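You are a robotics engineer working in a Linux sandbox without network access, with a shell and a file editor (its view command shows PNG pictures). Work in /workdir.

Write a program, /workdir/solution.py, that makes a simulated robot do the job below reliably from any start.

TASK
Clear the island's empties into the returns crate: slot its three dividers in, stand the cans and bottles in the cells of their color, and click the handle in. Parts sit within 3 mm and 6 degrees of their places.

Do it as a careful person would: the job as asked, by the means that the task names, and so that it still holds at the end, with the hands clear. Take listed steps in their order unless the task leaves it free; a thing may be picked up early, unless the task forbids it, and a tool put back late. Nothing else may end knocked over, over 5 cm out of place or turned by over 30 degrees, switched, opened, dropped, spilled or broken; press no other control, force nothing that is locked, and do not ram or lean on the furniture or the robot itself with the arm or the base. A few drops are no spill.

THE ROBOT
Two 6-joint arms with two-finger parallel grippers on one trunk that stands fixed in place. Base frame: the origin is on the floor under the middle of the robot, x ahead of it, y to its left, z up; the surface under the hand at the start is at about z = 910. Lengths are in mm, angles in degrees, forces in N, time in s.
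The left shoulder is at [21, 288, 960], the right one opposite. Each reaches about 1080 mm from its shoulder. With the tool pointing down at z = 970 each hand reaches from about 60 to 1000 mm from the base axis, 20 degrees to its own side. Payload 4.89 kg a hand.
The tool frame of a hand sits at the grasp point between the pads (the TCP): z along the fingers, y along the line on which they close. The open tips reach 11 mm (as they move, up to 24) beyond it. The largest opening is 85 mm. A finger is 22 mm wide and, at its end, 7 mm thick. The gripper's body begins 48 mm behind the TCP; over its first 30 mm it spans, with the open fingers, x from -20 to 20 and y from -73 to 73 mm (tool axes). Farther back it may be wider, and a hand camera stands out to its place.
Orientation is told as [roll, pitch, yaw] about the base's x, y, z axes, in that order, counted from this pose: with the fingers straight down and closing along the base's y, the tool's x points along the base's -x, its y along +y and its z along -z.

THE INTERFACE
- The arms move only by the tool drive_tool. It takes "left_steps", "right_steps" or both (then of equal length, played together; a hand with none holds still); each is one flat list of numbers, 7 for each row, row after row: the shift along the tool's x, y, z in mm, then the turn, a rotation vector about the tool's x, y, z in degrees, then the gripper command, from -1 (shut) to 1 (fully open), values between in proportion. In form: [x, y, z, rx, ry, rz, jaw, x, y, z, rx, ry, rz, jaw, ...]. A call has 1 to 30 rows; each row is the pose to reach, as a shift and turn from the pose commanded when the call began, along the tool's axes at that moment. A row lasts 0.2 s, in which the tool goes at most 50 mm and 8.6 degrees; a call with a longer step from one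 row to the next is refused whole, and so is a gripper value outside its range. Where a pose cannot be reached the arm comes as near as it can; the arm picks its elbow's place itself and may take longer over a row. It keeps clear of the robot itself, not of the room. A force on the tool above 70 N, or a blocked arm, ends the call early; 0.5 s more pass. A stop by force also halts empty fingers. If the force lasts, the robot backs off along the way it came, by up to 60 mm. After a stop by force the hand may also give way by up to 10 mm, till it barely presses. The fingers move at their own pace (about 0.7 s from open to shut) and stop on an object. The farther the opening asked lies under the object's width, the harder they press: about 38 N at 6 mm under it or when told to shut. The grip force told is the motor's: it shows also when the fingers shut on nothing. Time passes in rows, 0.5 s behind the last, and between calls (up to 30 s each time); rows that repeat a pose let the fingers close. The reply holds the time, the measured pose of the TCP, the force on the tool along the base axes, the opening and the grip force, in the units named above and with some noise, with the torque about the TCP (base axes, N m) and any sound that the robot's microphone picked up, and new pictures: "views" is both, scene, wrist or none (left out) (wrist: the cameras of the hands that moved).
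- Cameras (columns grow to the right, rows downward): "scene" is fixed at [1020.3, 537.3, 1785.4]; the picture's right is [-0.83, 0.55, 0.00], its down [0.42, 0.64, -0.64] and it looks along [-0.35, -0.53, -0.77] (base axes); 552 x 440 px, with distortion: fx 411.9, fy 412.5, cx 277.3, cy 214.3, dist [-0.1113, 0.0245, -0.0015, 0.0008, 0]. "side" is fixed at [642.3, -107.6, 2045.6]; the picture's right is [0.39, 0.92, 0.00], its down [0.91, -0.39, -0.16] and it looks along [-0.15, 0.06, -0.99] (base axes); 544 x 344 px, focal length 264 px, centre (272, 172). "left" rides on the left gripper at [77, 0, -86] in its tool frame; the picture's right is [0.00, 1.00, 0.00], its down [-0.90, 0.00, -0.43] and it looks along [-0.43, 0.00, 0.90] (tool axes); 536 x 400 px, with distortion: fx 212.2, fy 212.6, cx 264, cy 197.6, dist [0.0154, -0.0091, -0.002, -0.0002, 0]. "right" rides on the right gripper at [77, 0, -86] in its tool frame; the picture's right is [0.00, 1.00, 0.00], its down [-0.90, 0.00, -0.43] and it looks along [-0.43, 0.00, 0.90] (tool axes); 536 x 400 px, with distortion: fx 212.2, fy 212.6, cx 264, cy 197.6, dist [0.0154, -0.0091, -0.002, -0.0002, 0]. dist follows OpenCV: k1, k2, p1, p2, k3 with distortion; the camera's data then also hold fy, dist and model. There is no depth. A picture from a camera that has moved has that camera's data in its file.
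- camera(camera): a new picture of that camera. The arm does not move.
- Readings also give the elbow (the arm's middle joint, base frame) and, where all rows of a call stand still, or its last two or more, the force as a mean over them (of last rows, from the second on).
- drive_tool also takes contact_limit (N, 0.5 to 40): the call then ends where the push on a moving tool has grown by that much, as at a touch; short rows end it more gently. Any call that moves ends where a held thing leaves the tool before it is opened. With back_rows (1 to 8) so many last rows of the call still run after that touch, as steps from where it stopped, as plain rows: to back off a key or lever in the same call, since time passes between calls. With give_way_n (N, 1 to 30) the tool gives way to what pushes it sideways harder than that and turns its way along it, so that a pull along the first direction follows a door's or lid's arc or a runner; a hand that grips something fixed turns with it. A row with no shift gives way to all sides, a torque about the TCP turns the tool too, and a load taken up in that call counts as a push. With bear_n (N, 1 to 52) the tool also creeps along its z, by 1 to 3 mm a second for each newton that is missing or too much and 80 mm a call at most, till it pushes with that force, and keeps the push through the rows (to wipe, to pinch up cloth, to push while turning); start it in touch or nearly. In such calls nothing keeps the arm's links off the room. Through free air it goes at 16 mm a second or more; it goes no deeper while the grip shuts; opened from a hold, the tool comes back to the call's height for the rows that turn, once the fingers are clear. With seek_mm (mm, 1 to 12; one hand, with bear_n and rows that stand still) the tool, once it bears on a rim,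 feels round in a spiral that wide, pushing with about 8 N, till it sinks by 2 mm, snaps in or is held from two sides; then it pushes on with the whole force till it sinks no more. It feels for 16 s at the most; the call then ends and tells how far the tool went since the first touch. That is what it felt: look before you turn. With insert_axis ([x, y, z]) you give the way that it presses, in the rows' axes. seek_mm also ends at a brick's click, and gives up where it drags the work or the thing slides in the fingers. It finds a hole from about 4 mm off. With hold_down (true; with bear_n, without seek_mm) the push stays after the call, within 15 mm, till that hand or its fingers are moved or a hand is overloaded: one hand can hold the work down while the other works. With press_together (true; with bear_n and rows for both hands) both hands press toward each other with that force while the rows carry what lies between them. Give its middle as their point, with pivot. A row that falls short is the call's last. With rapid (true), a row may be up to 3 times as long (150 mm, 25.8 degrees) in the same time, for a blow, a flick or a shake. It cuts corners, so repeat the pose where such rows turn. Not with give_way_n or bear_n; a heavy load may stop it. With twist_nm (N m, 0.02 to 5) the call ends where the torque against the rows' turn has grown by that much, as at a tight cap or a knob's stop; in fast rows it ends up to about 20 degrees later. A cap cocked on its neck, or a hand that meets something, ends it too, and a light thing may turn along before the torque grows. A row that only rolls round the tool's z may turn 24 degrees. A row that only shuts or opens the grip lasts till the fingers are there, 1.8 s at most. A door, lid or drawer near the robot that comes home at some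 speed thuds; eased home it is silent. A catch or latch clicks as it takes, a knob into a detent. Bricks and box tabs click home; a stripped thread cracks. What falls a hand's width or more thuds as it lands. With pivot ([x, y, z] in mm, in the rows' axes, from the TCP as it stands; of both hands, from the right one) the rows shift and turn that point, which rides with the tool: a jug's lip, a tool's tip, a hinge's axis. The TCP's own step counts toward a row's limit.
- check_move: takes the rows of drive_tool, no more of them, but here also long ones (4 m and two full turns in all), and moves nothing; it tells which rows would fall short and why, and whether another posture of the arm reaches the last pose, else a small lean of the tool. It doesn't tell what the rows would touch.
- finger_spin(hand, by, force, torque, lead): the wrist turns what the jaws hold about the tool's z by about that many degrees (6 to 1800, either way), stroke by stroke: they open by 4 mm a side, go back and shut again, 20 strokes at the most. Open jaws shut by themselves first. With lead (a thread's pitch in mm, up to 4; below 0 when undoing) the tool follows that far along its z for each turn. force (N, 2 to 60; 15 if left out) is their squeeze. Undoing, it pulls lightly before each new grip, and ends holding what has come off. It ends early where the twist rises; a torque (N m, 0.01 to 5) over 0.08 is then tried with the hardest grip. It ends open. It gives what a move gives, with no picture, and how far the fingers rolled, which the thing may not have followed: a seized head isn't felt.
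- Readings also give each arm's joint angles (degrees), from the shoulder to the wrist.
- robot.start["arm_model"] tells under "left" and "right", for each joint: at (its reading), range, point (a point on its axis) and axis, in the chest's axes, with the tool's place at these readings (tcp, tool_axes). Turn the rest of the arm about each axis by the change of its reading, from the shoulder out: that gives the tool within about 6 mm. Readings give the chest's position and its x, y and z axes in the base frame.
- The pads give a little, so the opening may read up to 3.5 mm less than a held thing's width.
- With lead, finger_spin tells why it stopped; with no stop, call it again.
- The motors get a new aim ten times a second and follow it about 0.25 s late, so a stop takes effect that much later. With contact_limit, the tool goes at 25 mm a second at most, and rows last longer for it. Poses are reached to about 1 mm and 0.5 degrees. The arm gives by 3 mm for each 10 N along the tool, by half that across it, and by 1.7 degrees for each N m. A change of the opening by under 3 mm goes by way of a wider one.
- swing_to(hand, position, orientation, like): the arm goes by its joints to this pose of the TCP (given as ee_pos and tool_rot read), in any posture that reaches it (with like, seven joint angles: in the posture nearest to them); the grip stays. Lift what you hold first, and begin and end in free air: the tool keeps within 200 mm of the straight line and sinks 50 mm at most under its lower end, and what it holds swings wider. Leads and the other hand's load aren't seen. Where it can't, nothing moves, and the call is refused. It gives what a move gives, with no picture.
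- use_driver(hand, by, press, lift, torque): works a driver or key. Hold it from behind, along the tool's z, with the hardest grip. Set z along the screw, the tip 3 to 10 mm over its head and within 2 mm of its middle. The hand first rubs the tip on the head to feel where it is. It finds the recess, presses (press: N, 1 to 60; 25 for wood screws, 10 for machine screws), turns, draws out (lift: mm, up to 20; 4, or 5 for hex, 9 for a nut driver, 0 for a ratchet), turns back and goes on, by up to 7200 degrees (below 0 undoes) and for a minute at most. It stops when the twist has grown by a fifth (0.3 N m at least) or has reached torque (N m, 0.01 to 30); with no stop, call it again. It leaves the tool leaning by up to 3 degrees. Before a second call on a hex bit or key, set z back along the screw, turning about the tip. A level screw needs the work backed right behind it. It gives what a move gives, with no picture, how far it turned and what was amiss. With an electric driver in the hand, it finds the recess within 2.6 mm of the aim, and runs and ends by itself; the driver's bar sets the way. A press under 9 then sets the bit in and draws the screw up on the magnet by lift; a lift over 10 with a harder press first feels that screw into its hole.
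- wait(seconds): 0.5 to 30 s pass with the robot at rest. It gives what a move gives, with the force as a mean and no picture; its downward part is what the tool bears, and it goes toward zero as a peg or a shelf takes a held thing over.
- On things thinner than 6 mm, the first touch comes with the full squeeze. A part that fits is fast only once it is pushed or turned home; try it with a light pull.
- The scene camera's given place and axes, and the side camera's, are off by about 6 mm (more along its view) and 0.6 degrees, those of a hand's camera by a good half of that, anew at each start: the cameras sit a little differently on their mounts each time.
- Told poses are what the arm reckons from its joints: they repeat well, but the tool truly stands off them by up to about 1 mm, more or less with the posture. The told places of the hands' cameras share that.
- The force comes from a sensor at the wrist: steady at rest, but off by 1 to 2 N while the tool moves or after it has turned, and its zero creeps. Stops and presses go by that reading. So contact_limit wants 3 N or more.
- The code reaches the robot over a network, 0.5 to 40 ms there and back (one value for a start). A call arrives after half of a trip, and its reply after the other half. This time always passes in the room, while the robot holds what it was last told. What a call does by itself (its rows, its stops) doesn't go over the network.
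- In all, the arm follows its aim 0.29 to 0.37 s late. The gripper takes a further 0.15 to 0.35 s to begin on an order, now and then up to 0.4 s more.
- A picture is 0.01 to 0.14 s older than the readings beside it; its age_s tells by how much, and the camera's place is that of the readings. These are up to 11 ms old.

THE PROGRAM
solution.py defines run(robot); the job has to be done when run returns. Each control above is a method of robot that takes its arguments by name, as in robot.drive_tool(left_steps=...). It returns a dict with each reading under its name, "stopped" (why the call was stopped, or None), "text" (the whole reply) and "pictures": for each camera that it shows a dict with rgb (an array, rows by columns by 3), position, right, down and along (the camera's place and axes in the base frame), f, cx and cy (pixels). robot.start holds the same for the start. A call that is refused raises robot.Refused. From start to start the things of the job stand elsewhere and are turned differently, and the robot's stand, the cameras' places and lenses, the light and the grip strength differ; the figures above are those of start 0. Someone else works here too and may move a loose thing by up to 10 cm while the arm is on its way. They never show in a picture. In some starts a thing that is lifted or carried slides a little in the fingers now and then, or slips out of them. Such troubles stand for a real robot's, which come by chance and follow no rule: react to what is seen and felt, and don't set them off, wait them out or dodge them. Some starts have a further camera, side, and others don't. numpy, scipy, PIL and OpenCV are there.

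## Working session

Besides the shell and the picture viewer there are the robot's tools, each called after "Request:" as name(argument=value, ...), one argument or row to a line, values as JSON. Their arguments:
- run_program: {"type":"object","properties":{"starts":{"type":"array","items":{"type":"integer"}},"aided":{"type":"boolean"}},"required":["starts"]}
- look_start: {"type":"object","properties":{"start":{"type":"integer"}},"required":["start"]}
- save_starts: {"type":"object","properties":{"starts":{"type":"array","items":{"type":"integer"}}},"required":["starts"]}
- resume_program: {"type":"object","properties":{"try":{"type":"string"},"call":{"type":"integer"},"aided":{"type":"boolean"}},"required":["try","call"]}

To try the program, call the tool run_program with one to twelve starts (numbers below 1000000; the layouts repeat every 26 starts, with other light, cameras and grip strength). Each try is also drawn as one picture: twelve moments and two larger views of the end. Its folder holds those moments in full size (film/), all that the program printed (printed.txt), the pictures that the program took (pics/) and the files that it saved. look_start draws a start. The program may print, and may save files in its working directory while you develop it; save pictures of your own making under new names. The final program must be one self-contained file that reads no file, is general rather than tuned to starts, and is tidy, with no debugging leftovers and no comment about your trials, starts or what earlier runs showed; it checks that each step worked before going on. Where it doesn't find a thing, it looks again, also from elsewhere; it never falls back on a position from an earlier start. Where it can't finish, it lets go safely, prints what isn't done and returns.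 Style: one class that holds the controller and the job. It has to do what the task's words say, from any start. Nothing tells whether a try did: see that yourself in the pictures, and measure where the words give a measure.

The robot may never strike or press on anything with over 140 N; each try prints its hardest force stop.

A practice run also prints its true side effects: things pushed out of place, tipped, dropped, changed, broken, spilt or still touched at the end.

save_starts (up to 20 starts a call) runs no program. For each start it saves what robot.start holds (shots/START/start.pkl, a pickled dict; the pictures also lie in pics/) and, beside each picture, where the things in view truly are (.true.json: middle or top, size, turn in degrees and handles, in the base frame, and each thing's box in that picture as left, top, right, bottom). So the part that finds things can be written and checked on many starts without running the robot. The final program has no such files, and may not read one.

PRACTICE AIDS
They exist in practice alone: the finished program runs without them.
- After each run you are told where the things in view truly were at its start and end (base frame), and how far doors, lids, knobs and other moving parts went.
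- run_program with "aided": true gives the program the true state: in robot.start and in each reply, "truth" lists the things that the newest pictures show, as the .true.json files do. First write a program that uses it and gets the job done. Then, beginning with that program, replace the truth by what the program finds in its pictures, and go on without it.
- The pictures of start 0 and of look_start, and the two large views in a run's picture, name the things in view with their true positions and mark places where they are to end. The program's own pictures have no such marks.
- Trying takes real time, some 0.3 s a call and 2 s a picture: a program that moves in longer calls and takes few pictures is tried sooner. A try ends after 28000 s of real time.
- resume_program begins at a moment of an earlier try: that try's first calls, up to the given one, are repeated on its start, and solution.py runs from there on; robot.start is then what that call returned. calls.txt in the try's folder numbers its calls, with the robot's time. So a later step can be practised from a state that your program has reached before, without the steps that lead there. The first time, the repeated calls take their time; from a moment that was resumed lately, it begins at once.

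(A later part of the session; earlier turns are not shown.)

```bash
cd /workdir && wc -l src/*.py && cat mk.sh && cat src/a_geom.py
```

```text
  433 src/a_geom.py
  328 src/b_plan.py
  115 src/c_view.py
  138 src/d_fit.py
  199 src/d_look.py
  475 src/e_job.py
 1688 total
#!/bin/sh
# mk.sh [x]: assemble solution.py (x: with logging)
cat src/a_geom.py src/b_plan.py src/c_view.py src/d_fit.py src/d_look.py src/e_job.py > solution.py
[ -n "$1" ] && cat exp5.py >> solution.py
python3 -c "import ast;ast.parse(open('solution.py').read())"
"""Packs the returns crate: dividers in, cans and bottles into their cells, handle clicked in.

Lengths are in mm, angles in degrees, forces in N. A pose is a 4 x 4 matrix in the base frame.
"""
import heapq
from collections import Counter
from functools import partial
from itertools import combinations, cycle, product, takewhile
from types import SimpleNamespace as Record

import cv2
import numpy as np
from scipy import ndimage
from scipy.spatial.distance import cdist
from scipy.spatial.transform import Rotation

# ------------------------------------------------------------------------------------ poses

UP = np.array([0.0, 0.0, 1.0])
DOWN = np.diag([-1.0, 1.0, -1.0, 1.0])


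def pose(place=(0, 0, 0), turn=(0, 0, 0)):
    """The pose with this place and this rotation vector."""
    result = np.eye(4)
    result[:3, :3] = cv2.Rodrigues(np.radians(np.array(turn, float)))[0]
    result[:3, 3] = place
    return result


def yawed(angle, place=(0, 0, 0)):
    return pose(place, (0, 0, angle))


def shifted(frame, shift):
    result = frame.copy()
    result[:3, 3] += shift
    return result


def inverse(frame):
    return np.linalg.inv(frame)


def apply(frame, points):
    return np.asarray(points, float) @ frame[:3, :3].T + frame[:3, 3]


def turn_of(frame):
    return Rotation.from_matrix(frame[:3, :3]).as_rotvec(degrees=True)


def yaw_of(frame):
    return np.degrees(np.arctan2(frame[1, 0], frame[0, 0]))


def lean_of(frame):
    return np.degrees(np.arccos(np.clip(frame[2, 2], -1, 1)))


def norm(vectors):
    return np.sqrt(np.einsum("...i,...i", vectors, vectors))


def unit(vectors):
    return vectors / np.maximum(norm(vectors), 1e-9)[..., None]


def wrap(angle, period=360):
    return (angle + period / 2) % period - period / 2


def apart(first, second):
    """The distance and the angle between two poses."""
    change = inverse(first) @ second
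    return norm(change[:3, 3]), norm(turn_of(change))


def line(first, last, step=20.0, step_angle=6.0):
    """Evenly spaced poses behind `first`, up to `last`."""
    change = inverse(first) @ last
    shift, turn = change[:3, 3], turn_of(change)
    count = int(max(1, np.ceil(norm(shift) / step), np.ceil(norm(turn) / step_angle)))
    return [first @ pose(shift * k / count, turn * k / count) for k in range(1, count + 1)]


def chain(poses, step=20.0):
    """The poses with straight lines between them."""
    return [poses[0]] + [p for a, b in zip(poses, poses[1:]) for p in line(a, b, step)]


# ----------------------------------------------------------------------------------- things

TABLE = 910.0
FLOOR, RIM, POST = 9.0, 54.0, 217.0      # heights in the crate
PITCH = 79.0                             # from cell to cell
COLUMN = {"red": -PITCH, "green": 0.0, "bottle": PITCH}
ROUND = tuple(COLUMN)
CANS = ("red", "green")
DIVIDERS = ("long", "short")
SLIM = (*DIVIDERS, "handle")
LOOSE = (*ROUND, "handle")                # what can be set down anywhere
HALF_LENGTH = {"long": 115.0, "short": 75.5, "handle": 132.0}
FOOT = {"crate": 0.0, "block": 0.0, "long": 31.0, "short": 31.0, "handle": 9.0,
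        "red": 61.0, "green": 61.0, "bottle": 100.0}


def box(centre, half):
    return Record(shape="box", centre=np.array(centre, float), half=np.array(half, float))


def drum(radius, low, high, middle=(0, 0)):
    return Record(shape="drum", centre=np.array([*middle, (low + high) / 2]),
                  half=np.array([radius, radius, (high - low) / 2]))


def relief(heights):
    """A solid that rises to these heights on a grid of 10 mm."""
    empty = np.arange(0, 400, 10) >= heights[..., None]
    return Record(shape="relief", centre=np.zeros(3), half=10.0 * np.array(empty.shape),
                  distances=ndimage.distance_transform_edt(empty, 10) - 7)


def lathe(*rings):
    """Points on rings, each given by radius and height."""
    return np.array([(r * np.cos(a), r * np.sin(a), z) for r, z in rings
                     for a in np.radians(np.arange(0, 360, 10))])


SOLIDS = {
    "crate": [box((0, 0, 4), (124, 84.5, 4))]
    + [box((0, s * 80.5, 27), (124, 4, 27)) for s in (-1, 1)]
    + [box((s * 120, 0, 27), (4, 84.5, 27)) for s in (-1, 1)]
    + [box((s * 120, 0, 135.5), (4, 18, 81.5)) for s in (-1, 1)],
    "island": [box((465, 1500, -450.5), (465, 1500, 450))],
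    "block": [box((0, 0, 4), (75, 66.5, 4))]
    + [box((x, y, 18), (10, 8, 10)) for x in (-50, 50) for y in (46, 11, -24)],
    "long": [box((0, 0, 0), (115, 2.5, 31))],
    "short": [box((0, 0, 0), (75.5, 2.5, 31))],
    "handle": [box((0, 0, 0), (126, 6, 6))] + [box((s * 129, 0, 0), (3, 11, 9)) for s in (-1, 1)],
    "red": [drum(33, -61, 49), drum(28, 49, 61)],
    "green": [drum(33, -61, 49), drum(28, 49, 61)],
    "bottle": [drum(32, -100, 58), drum(25, 58, 76), drum(15.5, 76, 104)],
}


def make_thing(kind, frame, solids=None):
    return Record(kind=kind, pose=frame, solids=solids or SOLIDS[kind], views=[],
                  seat=None, fallen=False, seatings=0)


def without(things, *left_out):
    return [t for t in things if not any(t is other for other in left_out)]


def solid_distance(solid, points):
    """Signed distance of points, given in the thing's frame, from one of its solids."""
    if solid.shape == "relief":
        return ndimage.map_coordinates(solid.distances, points.T / 10, order=1, mode="nearest").T
    over = np.abs(points - solid.centre)
    if solid.shape == "drum":
        over = np.stack([norm(over[..., :2]), over[..., 2]], -1) - solid.half[1:]
    else:
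        over = over - solid.half
    return norm(np.maximum(over, 0)) + np.minimum(over.max(-1), 0)


def clearances(centres, radii, things, cap=60.0):
    """How far each sphere stays from the nearest thing, up to `cap`."""
    points, sizes = centres.reshape(-1, 3), np.broadcast_to(radii, centres.shape[:-1]).ravel()
    result = np.full(len(points), cap)
    low = np.flatnonzero(points[:, 2] - sizes < TABLE + 260 + cap)
    x, y, size = points[low, 0], points[low, 1], sizes[low]
    for thing in things:
        reach = max(norm(np.abs(s.centre) + s.half) for s in thing.solids) + cap
        near = low[np.hypot(x - thing.pose[0, 3], y - thing.pose[1, 3]) < reach + size]
        if len(near):
            local = (points[near] - thing.pose[:3, 3]) @ thing.pose[:3, :3]
            distance = np.min([solid_distance(s, local) for s in thing.solids], 0)
            result[near] = np.minimum(result[near], distance - sizes[near])
    return result.reshape(centres.shape[:-1])


def passage(solid, eye, points, grow):
    """How much of each line of sight runs through a solid; all is in the thing's frame."""
    if solid.shape == "relief":
        return (solid_distance(solid, np.linspace(points, eye, 25)) < -5).sum(0)
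    origin, rays, half = eye - solid.centre, points - eye + 1e-9, solid.half + grow
    ends = np.sort([(-half - origin) / rays, (half - origin) / rays], 0)
    if solid.shape == "drum":
        square = np.square(rays[:, :2]).sum(1)
        middle = -(rays[:, :2] @ origin[:2]) / square
        spread = middle ** 2 - (origin[:2] @ origin[:2] - half[0] ** 2) / square
        ends[:, :, 0] = middle + np.sqrt(np.maximum(spread, 0)) * [[-1], [1]]
    return np.maximum(ends[1].min(1).clip(0, 1) - ends[0].max(1).clip(0, 1), 0) * norm(rays)


def hidden(eye, points, things, grow=0.0):
    """Which points the things, grown by so much, hide from the eye."""
    result = np.zeros(len(points), bool)
    for thing in things:
        into = inverse(thing.pose)
        for solid in thing.solids:
            result |= passage(solid, apply(into, eye), apply(into, points), grow) > 0.3
    return result


def skin(solid, spacing=16.0):
    """Points along the edges of a box or all round a drum."""
    axes = [np.linspace(-h, h, int(2 * h / spacing) + 2) for h in solid.half]
    if solid.shape == "drum":
        return solid.centre + lathe(*[(solid.half[0], z) for z in axes[2]])[::3]
    grid = np.array(list(product(*axes)))
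    return solid.centre + grid[(np.abs(grid) > solid.half - 1e-6).sum(1) >= 2]


SKIN = {kind: np.concatenate([skin(solid) for solid in SOLIDS[kind]])
        for kind in SOLIDS if kind != "island"}

# ------------------------------------------------------------------------------------- arms

HANDS = ("left", "right")
OTHER = {"left": "right", "right": "left"}
SIDE = {"left": 1.0, "right": -1.0}
SHOULDER = {hand: np.array([60.0, 420.0 * SIDE[hand], 960.0]) for hand in HANDS}
UPPER_ARM, FOREARM, WRIST_ASIDE, WRIST_AHEAD, TOOL_LENGTH = 425.0, 392.0, 134.0, 100.0, 242.0
OPEN = 85.0
ARM_RADII = np.r_[np.repeat([72, 72, 74, 78, 78, 62, 60, 59, 58, 57, 55, 52], 2), [46] * 4, 0]
PARK = {hand: pose((310, 300 * SIDE[hand], 1380)) @ DOWN for hand in HANDS}


def tip_of(gap):
    """How far the finger tips reach beyond the TCP at this opening."""
    return np.sqrt(57.15 ** 2 - (gap / 2 - 5) ** 2) - 32.7


def hand_spheres(gap):
    """Spheres (x, y, z, radius) in the tool frame: of the fingers, and of the rest of the hand."""
    y, tip = gap / 2, tip_of(gap)
    finger = [(8, y + 3.5, tip - 3.3, 3.5), (6, y + 6, tip - 11, 6), (6, y + 6, tip - 21, 6),
              (6, y + 6, tip - 31, 6), (6, y + 9, tip - 45, 9), (5, y + 21, tip - 47, 9)]
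    knuckle, hinge = np.array([y + 21, tip - 47]), np.array([52 + gap / 8, -62 - gap * gap / 360])
    finger += [(4, *(knuckle + (hinge - knuckle) * k / 3), 10) for k in (1, 2, 3)]
    finger += [(11, y / 2 + 10, tip / 2 - 63, 9)]
    fingers = np.concatenate([np.array(finger) * (a, b, 1, 1) for a in (-1, 1) for b in (-1, 1)])
    body = [(0, 14, -65, 21), (0, -14, -65, 21), (0, 28, -88, 24), (0, -28, -88, 24),
            (0, 0, -108, 38), (0, 0, -130, 41), (0, 0, -155, 45), (0, 0, -185, 46),
            (0, 0, -215, 46), (83, 10, -100, 22), (83, -10, -100, 22), (55, 0, -116, 22),
            (18, 0, -102, 22), (-42, 0, -170, 10)]
    body += [(-46, side, z, 17) for side in (-6, 6) for z in (-94, -112)]
    return fingers, np.array(body, float)


def arm_posture(hand, poses):
    """For tool poses: the slack to the arm's limits, and sphere centres along its links."""
    side, along = SIDE[hand], poses[:, :3, 2]
    wrist = poses[:, :3, 3] - TOOL_LENGTH * along - SHOULDER[hand]
    radial = norm(wrist[:, :2])
    heading = (np.arctan2(wrist[:, 1], wrist[:, 0])
               + side * np.arcsin(WRIST_ASIDE / np.maximum(radial, WRIST_ASIDE)))
    ahead = np.stack([np.cos(heading), np.sin(heading), 0 * heading], 1)
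    across = np.cross(UP, ahead)
    link = np.cross(along, across)
    bend = np.degrees(np.arcsin(np.minimum(norm(link), 1)))
    link = unit(link)
    end = wrist - WRIST_AHEAD * link + side * WRIST_ASIDE * across
    span = norm(end)
    opening = (UPPER_ARM ** 2 + span ** 2 - FOREARM ** 2) / (2 * UPPER_ARM * span)
    rise = np.arctan2(end[:, 2], (end * ahead).sum(1)) + np.arccos(np.clip(opening, -1, 1))
    elbow = UPPER_ARM * (np.cos(rise)[:, None] * ahead + np.sin(rise)[:, None] * UP)
    roll = np.degrees(np.arccos(np.clip(-(poses[:, :3, 0] * link).sum(1), -1, 1)))
    inward = -side * across
    centres = [elbow * k + inward * d for k in (0.3, 0.48, 0.65, 0.83, 1) for d in (120, 165)]
    centres += [elbow + (end - elbow) * k / 6 + inward * d for k in range(7) for d in (-25, 15)]
    centres += [end + inward * 70, wrist - 105 * link, wrist - 50 * link, wrist - 10 * along]
    centres += [47 * ahead + 235 * inward - 60 * UP]  # the shoulder's corner, below the island's top
    slack = np.stack([812 - span, 3 * (171 - roll),
                      np.min([span - 200, radial - 190, 3 * (bend - 18)], 0)], 1)
    return slack, np.stack(centres, 1) + SHOULDER[hand]


def robot_spheres(hand, tool, gap):
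    """All spheres (x, y, z, radius) of one arm with its hand."""
    spheres = np.concatenate(hand_spheres(gap)) + (0, 0, 0, 4)
    spheres[:, :3] = apply(tool, spheres[:, :3])
    return np.concatenate([spheres, np.c_[arm_posture(hand, tool[None])[1][0], ARM_RADII]])


PARKED = {hand: robot_spheres(hand, PARK[hand], OPEN)[::2] for hand in HANDS}


def margins(hand, poses, gap, things, load=None, other_arm=None):
    """For each pose, the room left at the joints and around arm, hand, fingers and load."""
    poses = np.asarray(poses)
    slack, arm = arm_posture(hand, poses)
    if slack.min() < 0:
        return slack
    groups = [(arm, ARM_RADII + 6)]
    fingers, body = hand_spheres(gap)
    for spheres in [body + (0, 0, 0, 3), fingers] + ([] if load is None else [load]):
        centres = spheres[:, :3] @ poses[:, :3, :3].transpose(0, 2, 1) + poses[:, None, :3, 3]
        groups.append((centres, spheres[:, 3]))
    centres = np.concatenate([c for c, _ in groups], 1)
    radii = np.concatenate([r for _, r in groups])
    starts = np.cumsum([0] + [len(r) for _, r in groups[:-1]])
    room = np.minimum.reduceat(clearances(centres, radii, things), starts, 1)
    if other_arm is None:
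        other_arm = PARKED[OTHER[hand]]
    some = np.r_[:starts[2], starts[2]:len(radii):5]
    own = np.r_[starts[1]:starts[2], starts[2]:len(radii):5]
    upper = np.concatenate([arm[:, :10:2], (arm[:, :1] - 0.3 * arm[:, 8:9]) / 0.7], 1)
    to_other = cdist(centres[:, some].reshape(-1, 3), other_arm[:, :3]) - other_arm[:, 3]
    to_other = to_other.reshape(len(poses), len(some), -1)
    to_own = norm(centres[:, own, None] - upper[:, None]) - ARM_RADII[0]
    to_robot = np.minimum((to_other.min(2) - radii[some]).min(1) - 30,
                          (to_own.min(2) - radii[own]).min(1) - 10)
    return np.c_[slack, to_robot, room]


def tightness(room):
    """A cost for each row of margins: nothing when all is roomy, infinite on a touch."""
    cost = (100 / (np.clip(room, 0, 50) + 3) - 100 / 53).sum(-1)
    return np.where(room.min(-1) < 0, np.inf, cost)


def to_state(hand, tool):
    """A tool pose as place, yaw (as the wrist has to wind to it) and lean."""
    x, y, z, w = Rotation.from_matrix((tool @ DOWN)[:3, :3]).as_quat()
    wrist = tool[:3, 3] - TOOL_LENGTH * tool[:3, 2] - SHOULDER[hand]
    heading = np.degrees(np.arctan2(wrist[1], wrist[0])
                         + SIDE[hand] * np.arcsin(min(1, WRIST_ASIDE / norm(wrist[:2]))))
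    link = np.cross(tool[:3, 2], yawed(heading)[:3, 1])
    roll = np.degrees(np.arctan2(-link @ tool[:3, 1], -link @ tool[:3, 0]))
    yaw = heading + roll + wrap(2 * np.degrees(np.arctan2(z, w)) - heading - roll)
    return np.r_[tool[:3, 3], yaw, turn_of(yawed(-yaw) @ tool @ DOWN)[:2]]


def from_state(state):
    return yawed(state[3], state[:3]) @ pose(turn=(state[4], state[5], 0)) @ DOWN


def state_line(first, last, step):
    change = last - first
    count = int(max(1, np.ceil(norm(change[:3]) / step),
                    np.ceil((abs(change[3]) + norm(change[4:])) / (step / 4.5))))
    return [from_state(first + change * k / count) for k in range(1, count + 1)]


def waypoints(hand, first, last):
    """States above both ends of a route and drawn back toward the shoulder."""
    states = []
    for own, far in ((first, last), (last, first)):
        back = unit((SHOULDER[hand] - own[:3]) * (1, 1, 0))
        aside = np.cross(UP, back)
        for rise, pull, slide in ((35, 0, 0), (80, 0, 0), (140, 0, 0), (210, 0, 0), (280, 0, 0),
                                  (20, 70, 0), (70, 50, 0), (140, 100, 0), (220, 170, 0),
                                  (160, 280, 0), (290, 330, 0), (30, 30, 90), (30, 30, -90),
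                                  (90, 110, 180), (90, 110, -180), (160, -120, 0)):
            place = own[:3] + rise * UP + pull * back + slide * aside
            states.append(np.r_[place, own[3:]])
            if rise >= 140:
                states += [np.r_[place, far[3:]], np.r_[place, (own[3] + far[3]) / 2, 0, 0]]
    return states


def scattered(first, last, count):
    """Random states around both ends of a route, for ways out of a tight corner."""
    random = np.random.default_rng(count)
    spread = random.uniform(0.2, 1.5, (count, 1)) * (90, 90, 70, 35, 16, 16)
    steps = random.normal((0, 0, 0.8, 0, 0, 0), 1, (count, 6)) * spread
    return [*(first + steps), *(last + steps)]


def search_route(states, room_at):
    """The cheapest free way from the first state to the second by any others, or None."""
    ends = [room_at([from_state(state)]) for state in states[:2]]

    def length(a, b):
        change = states[a] - states[b]
        return norm(change[:3]) + 1.5 * abs(change[3]) + 3 * norm(change[4:])

    def price(a, b):
        poses = np.array(state_line(states[a], states[b], 12.0))
        room = room_at(poses)
        for end, own in enumerate(ends):
            if end in (a, b) and own.min() < 1:
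                close = norm(poses[:, :3, 3] - states[end][:3]) < 60
                count = min(room.shape[1], own.shape[1])
                room[close, :count] += np.maximum(1 - own[0, :count], 0)
        return length(a, b) + 25 + 4 * tightness(room).sum()

    def rest(node):
        return (node != 1) * (2 * length(node, 1) + arrival)

    arrival = 16 * tightness(np.maximum(ends[1], 1)).sum()
    parent, queue = {}, [(0.0, True, 0.0, 0, 0)]
    while queue and 1 not in parent:
        _, priced, cost, node, before = heapq.heappop(queue)
        if node in parent:
            continue
        if not priced:
            cost += price(before, node)
            if np.isfinite(cost):
                heapq.heappush(queue, (cost + rest(node), True, cost, node, before))
            continue
        parent[node] = before
        for after in set(range(len(states))) - set(parent):
            guess = cost + 1.3 * length(node, after) + 25 + rest(after)
            heapq.heappush(queue, (guess, False, cost, after, node))
    if 1 not in parent:
        return None
    poses, node = [], 1
    while node:
        poses = state_line(states[parent[node]], states[node], 34.0) + poses
        node = parent[node]
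        poses = [from_state(states[node])] * bool(node) + poses
    return poses


def find_route(hand, start, goal, gap, things, load=None, other_arm=None):
    """A free way between two tool poses as a list of poses, or None."""
    def room_at(poses):
        return margins(hand, poses, gap, things, load, other_arm) - 3

    if margins(hand, [goal], gap, things, None, other_arm).min() < -3:
        return None
    states = [to_state(hand, start), to_state(hand, goal)]
    for more in (waypoints(hand, *states), scattered(*states, 80), scattered(*states, 200)):
        states += [state for state in more if room_at([from_state(state)]).min() > 2]
        route = search_route(states, room_at)
        if route:
            return route
    return None
```

```bash
cd /workdir && cat src/b_plan.py
```

```text
# ------------------------------------------------------------------------- grips and seats

HALF_BACK, APPROACH, FAR_BACK = (pose((0, 0, -back)) for back in (25, 50, 120))
LIFT = 34.0
MEETING = np.array([500.0, 0.0, 1290.0])  # where one hand shows or passes a thing to the other
EYE = np.array([77.0, 0.0, -86.0])       # the hand's camera in the tool frame
SIGHT = unit(np.array([-0.11, 0.0, 1.0]))  # the middle of its view past the fingers
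SET_DOWN = [[pose((0, 0, 35)), np.eye(4)]]


def cheapest(options):
    return sorted((o for o in options if o and np.isfinite(o.cost)), key=lambda o: o.cost)


def best_of(options):
    return next(iter(cheapest(options)), None)


def grip_at(point, back, tilt, width, opening, cost=0.0, cant=0, roll=0):
    """A way to hold a thing: the tool tilts about the jaws' line, `back` behind a point on it.

    A grip that also cants sideways reaches farther, but only serves to move the thing nearer.
    One that rolls a quarter turn round the thing's length takes it where it lies on its side.
    """
    tool = pose(turn=(roll, 0, 0)) @ pose(point, (0, -tilt, 0)) @ pose((0, 0, back)) @ DOWN
    return Record(pose=tool, width=width, opening=opening, cant=cant,
                  cost=cost + (tilt / 20) ** 2 + max(tilt, 0) / 15)


def grips(kind):
    """The ways to hold a thing of this kind, the best first."""
    if kind in DIVIDERS:
        places = (0, -20, 20, -62, 62) if kind == "long" else (-30, 30, -42, 42, -52, 52)
        found = [grip_at((x, 0, 17.5), 8, tilt, 5, 24, abs(x) / 8 + 10 * (abs(x) > 50))
                 for x in places for tilt in range(-40, 31, 10)]
    elif kind == "handle":
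        found = [grip_at((x, 0, abs(tilt) / 5.5 - 2.5), 20, tilt, 12, 34, abs(x) / 5)
                 for x in (0, -40, 40) for tilt in range(-50, 41, 10)]
        found += [grip_at((x, 0, abs(tilt) / 5.5 - 2.5), 20 + abs(cant) / 3.5, tilt, 12, 26,
                          8 + abs(x) / 30 + cant ** 2 / 6, cant) for x in (0, -105, 105)
                  for tilt in range(-40, 41, 20) for cant in (-12, -7, -2, 2, 7, 12)]
    elif kind == "crate":
        found = [grip_at((x, y, 38), 10, tilt, 8, 44, abs(x) / 20)
                 for x in (0, -79, 79) for y in (-80.5, 80.5) for tilt in range(-60, 61, 15)]
    elif kind == "bottle":
        found = [grip_at((0, 0, 98), 8, tilt, 30, 60) for tilt in range(-75, 76, 15)]
    else:
        found = [grip_at((0, 0, 37), 0, tilt, 65, OPEN) for tilt in range(-75, 76, 15)]
    return cheapest(found)


def side_grips(kind):
    """The ways to take a slim thing that lies on its side, by its upper and lower edge."""
    width, back = (12, 17.5) if kind == "handle" else (62, 16)
    places = (-20, 20, -45, 45, 0) if kind == "short" else (-65, 65, 0, -95, 95)
    return cheapest(grip_at((x, 0, abs(tilt) / 5.5), back - abs(cant) * width / 115, tilt, width,
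                            width + 12, number + abs(cant) / 2, cant, roll)
                    for number, x in enumerate(places) for tilt in range(-30, 31, 15)
                    for cant in (0, -8, 8) for roll in (-90, 90))


def turns_of(kind):
    """The turns about its own z that leave a thing's shape as it is."""
    return np.array([yawed(a) for a in range(0, 360, 15 if kind in ROUND else 180)])


def seats(kind):
    """Where things of this kind belong, in the crate's frame."""
    if kind in ROUND:
        return [pose((COLUMN[kind], s * PITCH / 2, FLOOR + FOOT[kind])) for s in (-1, 1)]
    if kind == "short":
        return [yawed(90, (s * PITCH / 2, 0, FLOOR + FOOT[kind])) for s in (-1, 1)]
    return [pose((0, 0, FLOOR + FOOT[kind] if kind == "long" else POST - 11))]


def entries(kind):
    """Ways into the seat, each as poses of the thing relative to it.

    A divider only just fits lengthwise: one end goes in first and nudges the crate, then the
    other swings in, that of the long one between the posts and that of a short one past the rim.
    """
    def swung(pivot, shift, turn):
        return pose(np.add(pivot, shift), turn) @ inverse(pose(pivot))

    if kind == "long":
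        return [[yawed(24 * s, (0, 0, 60))]
                + [swung((HALF_LENGTH[kind], 0, 0), (x, 0, z), (0, 0, angle * s))
                   for x, z, angle in ((-3.5, 60, 8), (2.5, 60, 7), (2.5, 60, 0), (1.5, 0, 0))] for s in (-1, 1)]
    if kind == "short":
        return [[swung((HALF_LENGTH[kind] * s, 0, -21), (x * s, 0, z), (0, angle * s, 0))
                 for x, z, angle in ((-3.5, 75, 10), (-3.5, 39, 10), (3, 38, 10), (3, 36, 0), (2, 0, 0))]
                for s in (-1, 1)]
    return [[pose((0, 0, 36 if kind == "handle" else 80)), np.eye(4)]]


def sidesteps(kind):
    """Small offsets from the goal, to try one after the other while the thing catches on an edge."""
    if kind in ROUND:
        return [np.eye(4)] + [pose((x, y, 0)) for x in (-4, 4) for y in (-4, 4)]
    return [pose((x, 0, 0)) for x in (0, 0, 2, -2, 4, -4)]


def misplacement(thing, frame):
    """How far the thing, or the worse of its ends, is from sitting at this pose."""
    reach = HALF_LENGTH.get(thing.kind, 0)
    ends = apply(inverse(frame) @ thing.pose, [(-reach, 0, 0), (reach, 0, 0)])
    return norm(np.abs(ends) - (reach, 0, 0)).max()


def load_spheres(kind, in_hand):
    """Spheres all over a held thing, in the tool frame, with room for it to slide down."""
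    points = apply(in_hand, SKIN[kind] - 7 * UP * (SKIN[kind][:, 2:] < 0))
    return np.c_[points, np.full(len(points), 7.0)]


def way_costs(hand, ways, gap, things, other_arm=None):
    """A cost for each way, a row of tool poses: the tighter the higher, infinite if it can't be."""
    ways = np.array(ways)
    slack = arm_posture(hand, ways.reshape(-1, 4, 4))[0].reshape(len(ways), -1)
    able = (slack.min(1) >= 0) & (ways[:, :, 2, 2].max(1) < -0.2)
    costs = np.full(len(ways), np.inf)
    if able.any():
        room = margins(hand, ways[able].reshape(-1, 4, 4), gap, things, None, other_arm)
        costs[able] = tightness(room.reshape(able.sum(), ways.shape[1], -1).min(1))
    return costs


def pick_options(hand, thing, grip, things):
    """Ways to take the thing with this grip, the cheapest first."""
    turns = turns_of(thing.kind) @ pose(turn=(grip.cant, 0, 0))
    ways = [[tool @ APPROACH, tool @ HALF_BACK, tool, shifted(tool, LIFT * UP)]
            for tool in thing.pose @ turns @ grip.pose]
    costs = way_costs(hand, ways, grip.opening, without(things, thing))
    return cheapest(Record(cost=c, turn=t, tools=w) for c, t, w in zip(costs, turns, ways))


def place_options(hand, kind, grip, goal, ways, things):
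    """Ways to bring a thing to the goal with this grip, the cheapest first."""
    options, turns = [], turns_of(kind)
    for way in ways:
        tools = goal.pose @ np.array(chain(way, 27.0)) @ turns[:, None] @ grip.pose
        tools = np.concatenate([tools, tools[:, -1:] @ [HALF_BACK, APPROACH]], 1)
        costs = way_costs(hand, tools, grip.width + 12, things)
        options += [Record(cost=c, way=way @ t, tools=w) for c, t, w in zip(costs, turns, tools)]
    return cheapest(options)


def plan_carry(thing, goal, things):
    """The best way for one hand to carry the thing to the goal, or None."""
    plans, others = [], without(things, thing)
    ways = SET_DOWN if goal.seat is None else entries(thing.kind)
    for grip, hand in product(grips(thing.kind), HANDS):
        if len(plans) > 1 and grip.cost > min(plan.cost for plan in plans):
            break
        if grip.cant and goal.seat is not None:
            continue
        picks = pick_options(hand, thing, grip, things)
        places = picks and place_options(hand, thing.kind, grip, goal, ways, others)
        plans += [Record(cost=grip.cost + pick.cost + place.cost, hand=hand, thing=thing, grip=grip,
                         pick=pick, place=place, goal=goal) for pick in picks[:1] for place in places[:1]]
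    for plan in cheapest(plans)[:4]:
        hand, grip, load = plan.hand, plan.grip, load_spheres(thing.kind, inverse(plan.grip.pose))
        if (find_route(hand, plan.pick.tools[0], PARK[hand], grip.opening, things) and
                find_route(hand, plan.pick.tools[-1], plan.place.tools[0], grip.width, others, load)):
            return plan
    return None


def onward_grips(hand, thing, goal, things):
    """The grips with which this hand can seat the thing, each with the cost of that."""
    found, others = [grip for grip in grips(thing.kind) if not grip.cant], without(things, thing)
    for grip in found:
        place = best_of(place_options(hand, thing.kind, grip, goal, entries(thing.kind), others))
        grip.cost += place.cost if place else np.inf
    return cheapest(found)


def plan_meeting(giver, in_hand, onward, things):
    """Where a hand best holds out a thing for the other to take with one of the grips, or None."""
    meetings, taker = [], OTHER[giver]
    for heading, roll in product(range(0, 360, 15), (-45, 45)):
        frame = yawed(heading, MEETING) @ pose(turn=(roll, 0, 0))
        tool = frame @ inverse(in_hand)
        cost = way_costs(giver, [[tool, tool @ FAR_BACK]], OPEN, things)[0]
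        if np.isfinite(cost) and SIDE[taker] * tool[1, 2] > 0.5:
            choices = [(grip, turn, frame @ turn @ grip.pose) for grip in onward
                       for turn in (np.eye(4), yawed(180))]
            costs = way_costs(taker, [[target @ FAR_BACK] for *_, target in choices], OPEN, things,
                              robot_spheres(giver, tool, OPEN))
            costs += way_costs(taker, [[target] for *_, target in choices], OPEN, things)
            for (grip, turn, target), more in zip(choices, costs):
                own, other = robot_spheres(giver, tool, OPEN), robot_spheres(taker, target, grip.opening)
                room = (cdist(own[:, :3], other[:, :3]) - own[:, 3:] - other[:, 3]).min(keepdims=True)
                meetings.append(Record(cost=cost + more + grip.cost + 4 * tightness(room - 8)[0],
                                       tool=tool, grip=grip, turn=turn))
    return best_of(meetings)


def plan_handover(thing, goal, things):
    """The best way to take a thing that lies on its side and pass it on to be seated, or None."""
    plans = []
    for hand in HANDS:
        onward = onward_grips(OTHER[hand], thing, goal, things)
        plans += [Record(cost=grip.cost + pick.cost + onward[0].cost, hand=hand, thing=thing, grip=grip,
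                         pick=pick, goal=goal, onward=onward) for grip in side_grips(thing.kind) if onward
                  for pick in pick_options(hand, thing, grip, things)]
    return next((plan for plan in cheapest(plans)[:12]
                 if plan_meeting(plan.hand, inverse(plan.grip.pose), plan.onward, things)), None)


def free_spots(thing, things):
    """Goals on the open island for the thing, the handiest first."""
    island = next(t for t in things if t.kind == "island")
    headings = [0] if thing.kind in ROUND else range(0, 180, 30)
    frames = np.array([yawed(a, (x, y, TABLE + FOOT[thing.kind])) for a in headings
                       for x in range(330, 931, 30) for y in range(-600, 601, 30)])
    outline = np.array([apply(frame, SKIN[thing.kind][::5]) for frame in frames])
    inland = solid_distance(island.solids[0], apply(inverse(island.pose), outline - 450 * UP))
    room = clearances(outline, 0.0, without(things, thing, island), 90.0).min(1)
    reach = np.min([norm(frames[:, :3, 3] - SHOULDER[hand]) for hand in HANDS], 0)
    cost = np.maximum(reach - 720, 0) / 3 + norm(frames[:, :3, 3] - thing.pose[:3, 3]) / 15 - room
    spots = []
    for k in np.argsort(cost):
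        if room[k] > 25 and inland[k].max() < -50 and len(spots) < 14 and all(
                sum(apart(frames[k], spot.pose)) > 85 for spot in spots + [thing]):
            spots.append(Record(pose=frames[k], seat=None))
    return spots


def plan_detour(moved, thing, goal, things):
    """The best way to set `moved` down so that the thing can then go to the goal, or None."""
    home, plans = moved.pose, []
    for spot in free_spots(moved, things):
        plan = plan_carry(moved, spot, things)
        moved.pose = spot.pose
        onward = plan and plan_carry(thing, goal, things)
        moved.pose = home
        if onward:
            plan.cost = max(plan.cost, onward.cost) + 10
            plans.append(plan)
        if len(plans) == 2:
            break
    return best_of(plans)


def packing_cost(frame, things):
    """The cost of serving the most awkward seat, with the crate standing so.

    A divider can't be set down on the way, so the hand that seats it also has to reach it.
    """
    fixed = [t for t in things if t.kind in ("island", "clutter")] + [make_thing("crate", frame)]
    worst = 0.0
    for kind in (*DIVIDERS, *LOOSE):
        for seat, thing in zip(seats(kind), (t for t in things if t.kind == kind)):
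            best, goal = np.inf, Record(pose=frame @ seat)
            for grip, hand in product(grips(kind), HANDS):
                if max(worst, grip.cost) < best and not grip.cant:
                    picks = [Record(cost=0)] if kind in LOOSE else pick_options(hand, thing, grip, fixed)
                    places = picks and place_options(hand, kind, grip, goal, entries(kind), fixed)
                    best = min([best] + [grip.cost + picks[0].cost + place.cost for place in places])
            worst = max(worst, best)
    return worst


def in_lane(thing, lane):
    """Whether the thing is in the way of a crate that goes through these poses."""
    swept = np.array([apply(frame, SKIN["crate"][::3]) for frame in lane])
    return thing.kind not in ("crate", "island") and clearances(swept, 0.0, [thing]).min() < 28


def hinders(thing, drag):
    """Whether the thing is in the way of the crate or of the arm that draws it."""
    room = margins(drag.hand, drag.pick.tools + drag.way, drag.grip.opening, [thing])
    return in_lane(thing, drag.lane) or room[:, -3:].min() < 12


def drag_options(crate, lane, things):
    """Ways to hold the crate by a wall and draw it along the lane."""
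    before, after = (things + [make_thing("crate", frame)] for frame in (crate.pose, lane[-1]))
    for grip, hand in product(grips("crate"), HANDS):
        for pick in pick_options(hand, crate, grip, before):
            way = [frame @ pick.turn @ grip.pose for frame in lane]
            cost = way_costs(hand, [way], grip.opening, things)[0] + grip.cost + pick.cost
            cost += way_costs(hand, [[way[-1], way[-1] @ APPROACH]], grip.opening, after)[0]
            yield Record(cost=cost, hand=hand, thing=crate, grip=grip, pick=pick, lane=lane, way=way)


def plan_drag(crate, things):
    """The best way to draw the crate over the island to where all seats are in reach, or None."""
    loose = [t for t in things if t.kind in LOOSE]
    fixed, lanes = without(things, crate, *loose), []
    for x, y, angle in product(range(-360, 1, 30), range(-160, 161, 40), range(-40, 41, 20)):
        frames = line(crate.pose, shifted(crate.pose, (x, y, 0)) @ yawed(angle), 40, 10)
        if not any(in_lane(t, frames) for t in fixed):
            reach = np.mean([norm(frames[-1][:3, 3] - SHOULDER[hand]) for hand in HANDS])
            cost = 5 * sum(in_lane(t, frames) for t in loose) + abs(reach - 780) / 5
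            lanes.append(Record(frames=frames, cost=cost))
    plans = cheapest(best_of(drag_options(crate, lane.frames, fixed)) for lane in cheapest(lanes)[:30])
    for plan in plans:
        plan.cost += 2 * packing_cost(plan.lane[-1], things) + 5 * sum(hinders(t, plan) for t in loose)
    return best_of(plans)


def view_options(hand, thing, things, distance, lean):
    """Tool poses from which the hand's camera sees the thing, about so far off and so aslant."""
    slants = [(0, 0)] + list(product((15, 30, 45, 60), range(0, 360, 30)))
    choices = list(product(slants, range(0, 360, 30), (0, 60, 140, 260)))
    centre, others = thing.pose[:3, 3], without(things, thing)
    poses = np.array([yawed(side, centre) @ pose(turn=(0, slant, 0)) @ yawed(yaw) @ DOWN
                      @ pose(-EYE - (distance + more) * SIGHT) for (slant, side), yaw, more in choices])
    costs = np.array([abs(slant - lean) / 6 + more / 20 for (slant, _), _, more in choices])
    able = arm_posture(hand, poses)[0].min(1) > 15
    poses, costs = poses[able], costs[able]
    if not able.any():
        return []
    costs += tightness(margins(hand, poses, OPEN, things) - 15) / 2
    if thing.kind in SLIM:  # its ends and its height show only from the side
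        sights = np.abs(unit((inverse(thing.pose) @ poses @ [*EYE, 1])[:, :3]))
        costs += 12 * sights[:, 0] + 20 * np.maximum(0.45 - sights[:, 1], 0)
    points, options = apply(thing.pose, SKIN[thing.kind][::3]), []
    for k in np.argsort(costs)[:200]:
        x, y, z = (apply(inverse(poses[k]), points) - EYE).T
        missed = hidden(apply(poses[k], EYE), points + UP, others)
        missed |= (x > 0.3 * z) | (x < -0.65 * z) | (np.abs(y) > z)
        options.append(Record(cost=costs[k] + 14 * missed.mean(), hand=hand, tool=poses[k]))
    return cheapest(options)
```

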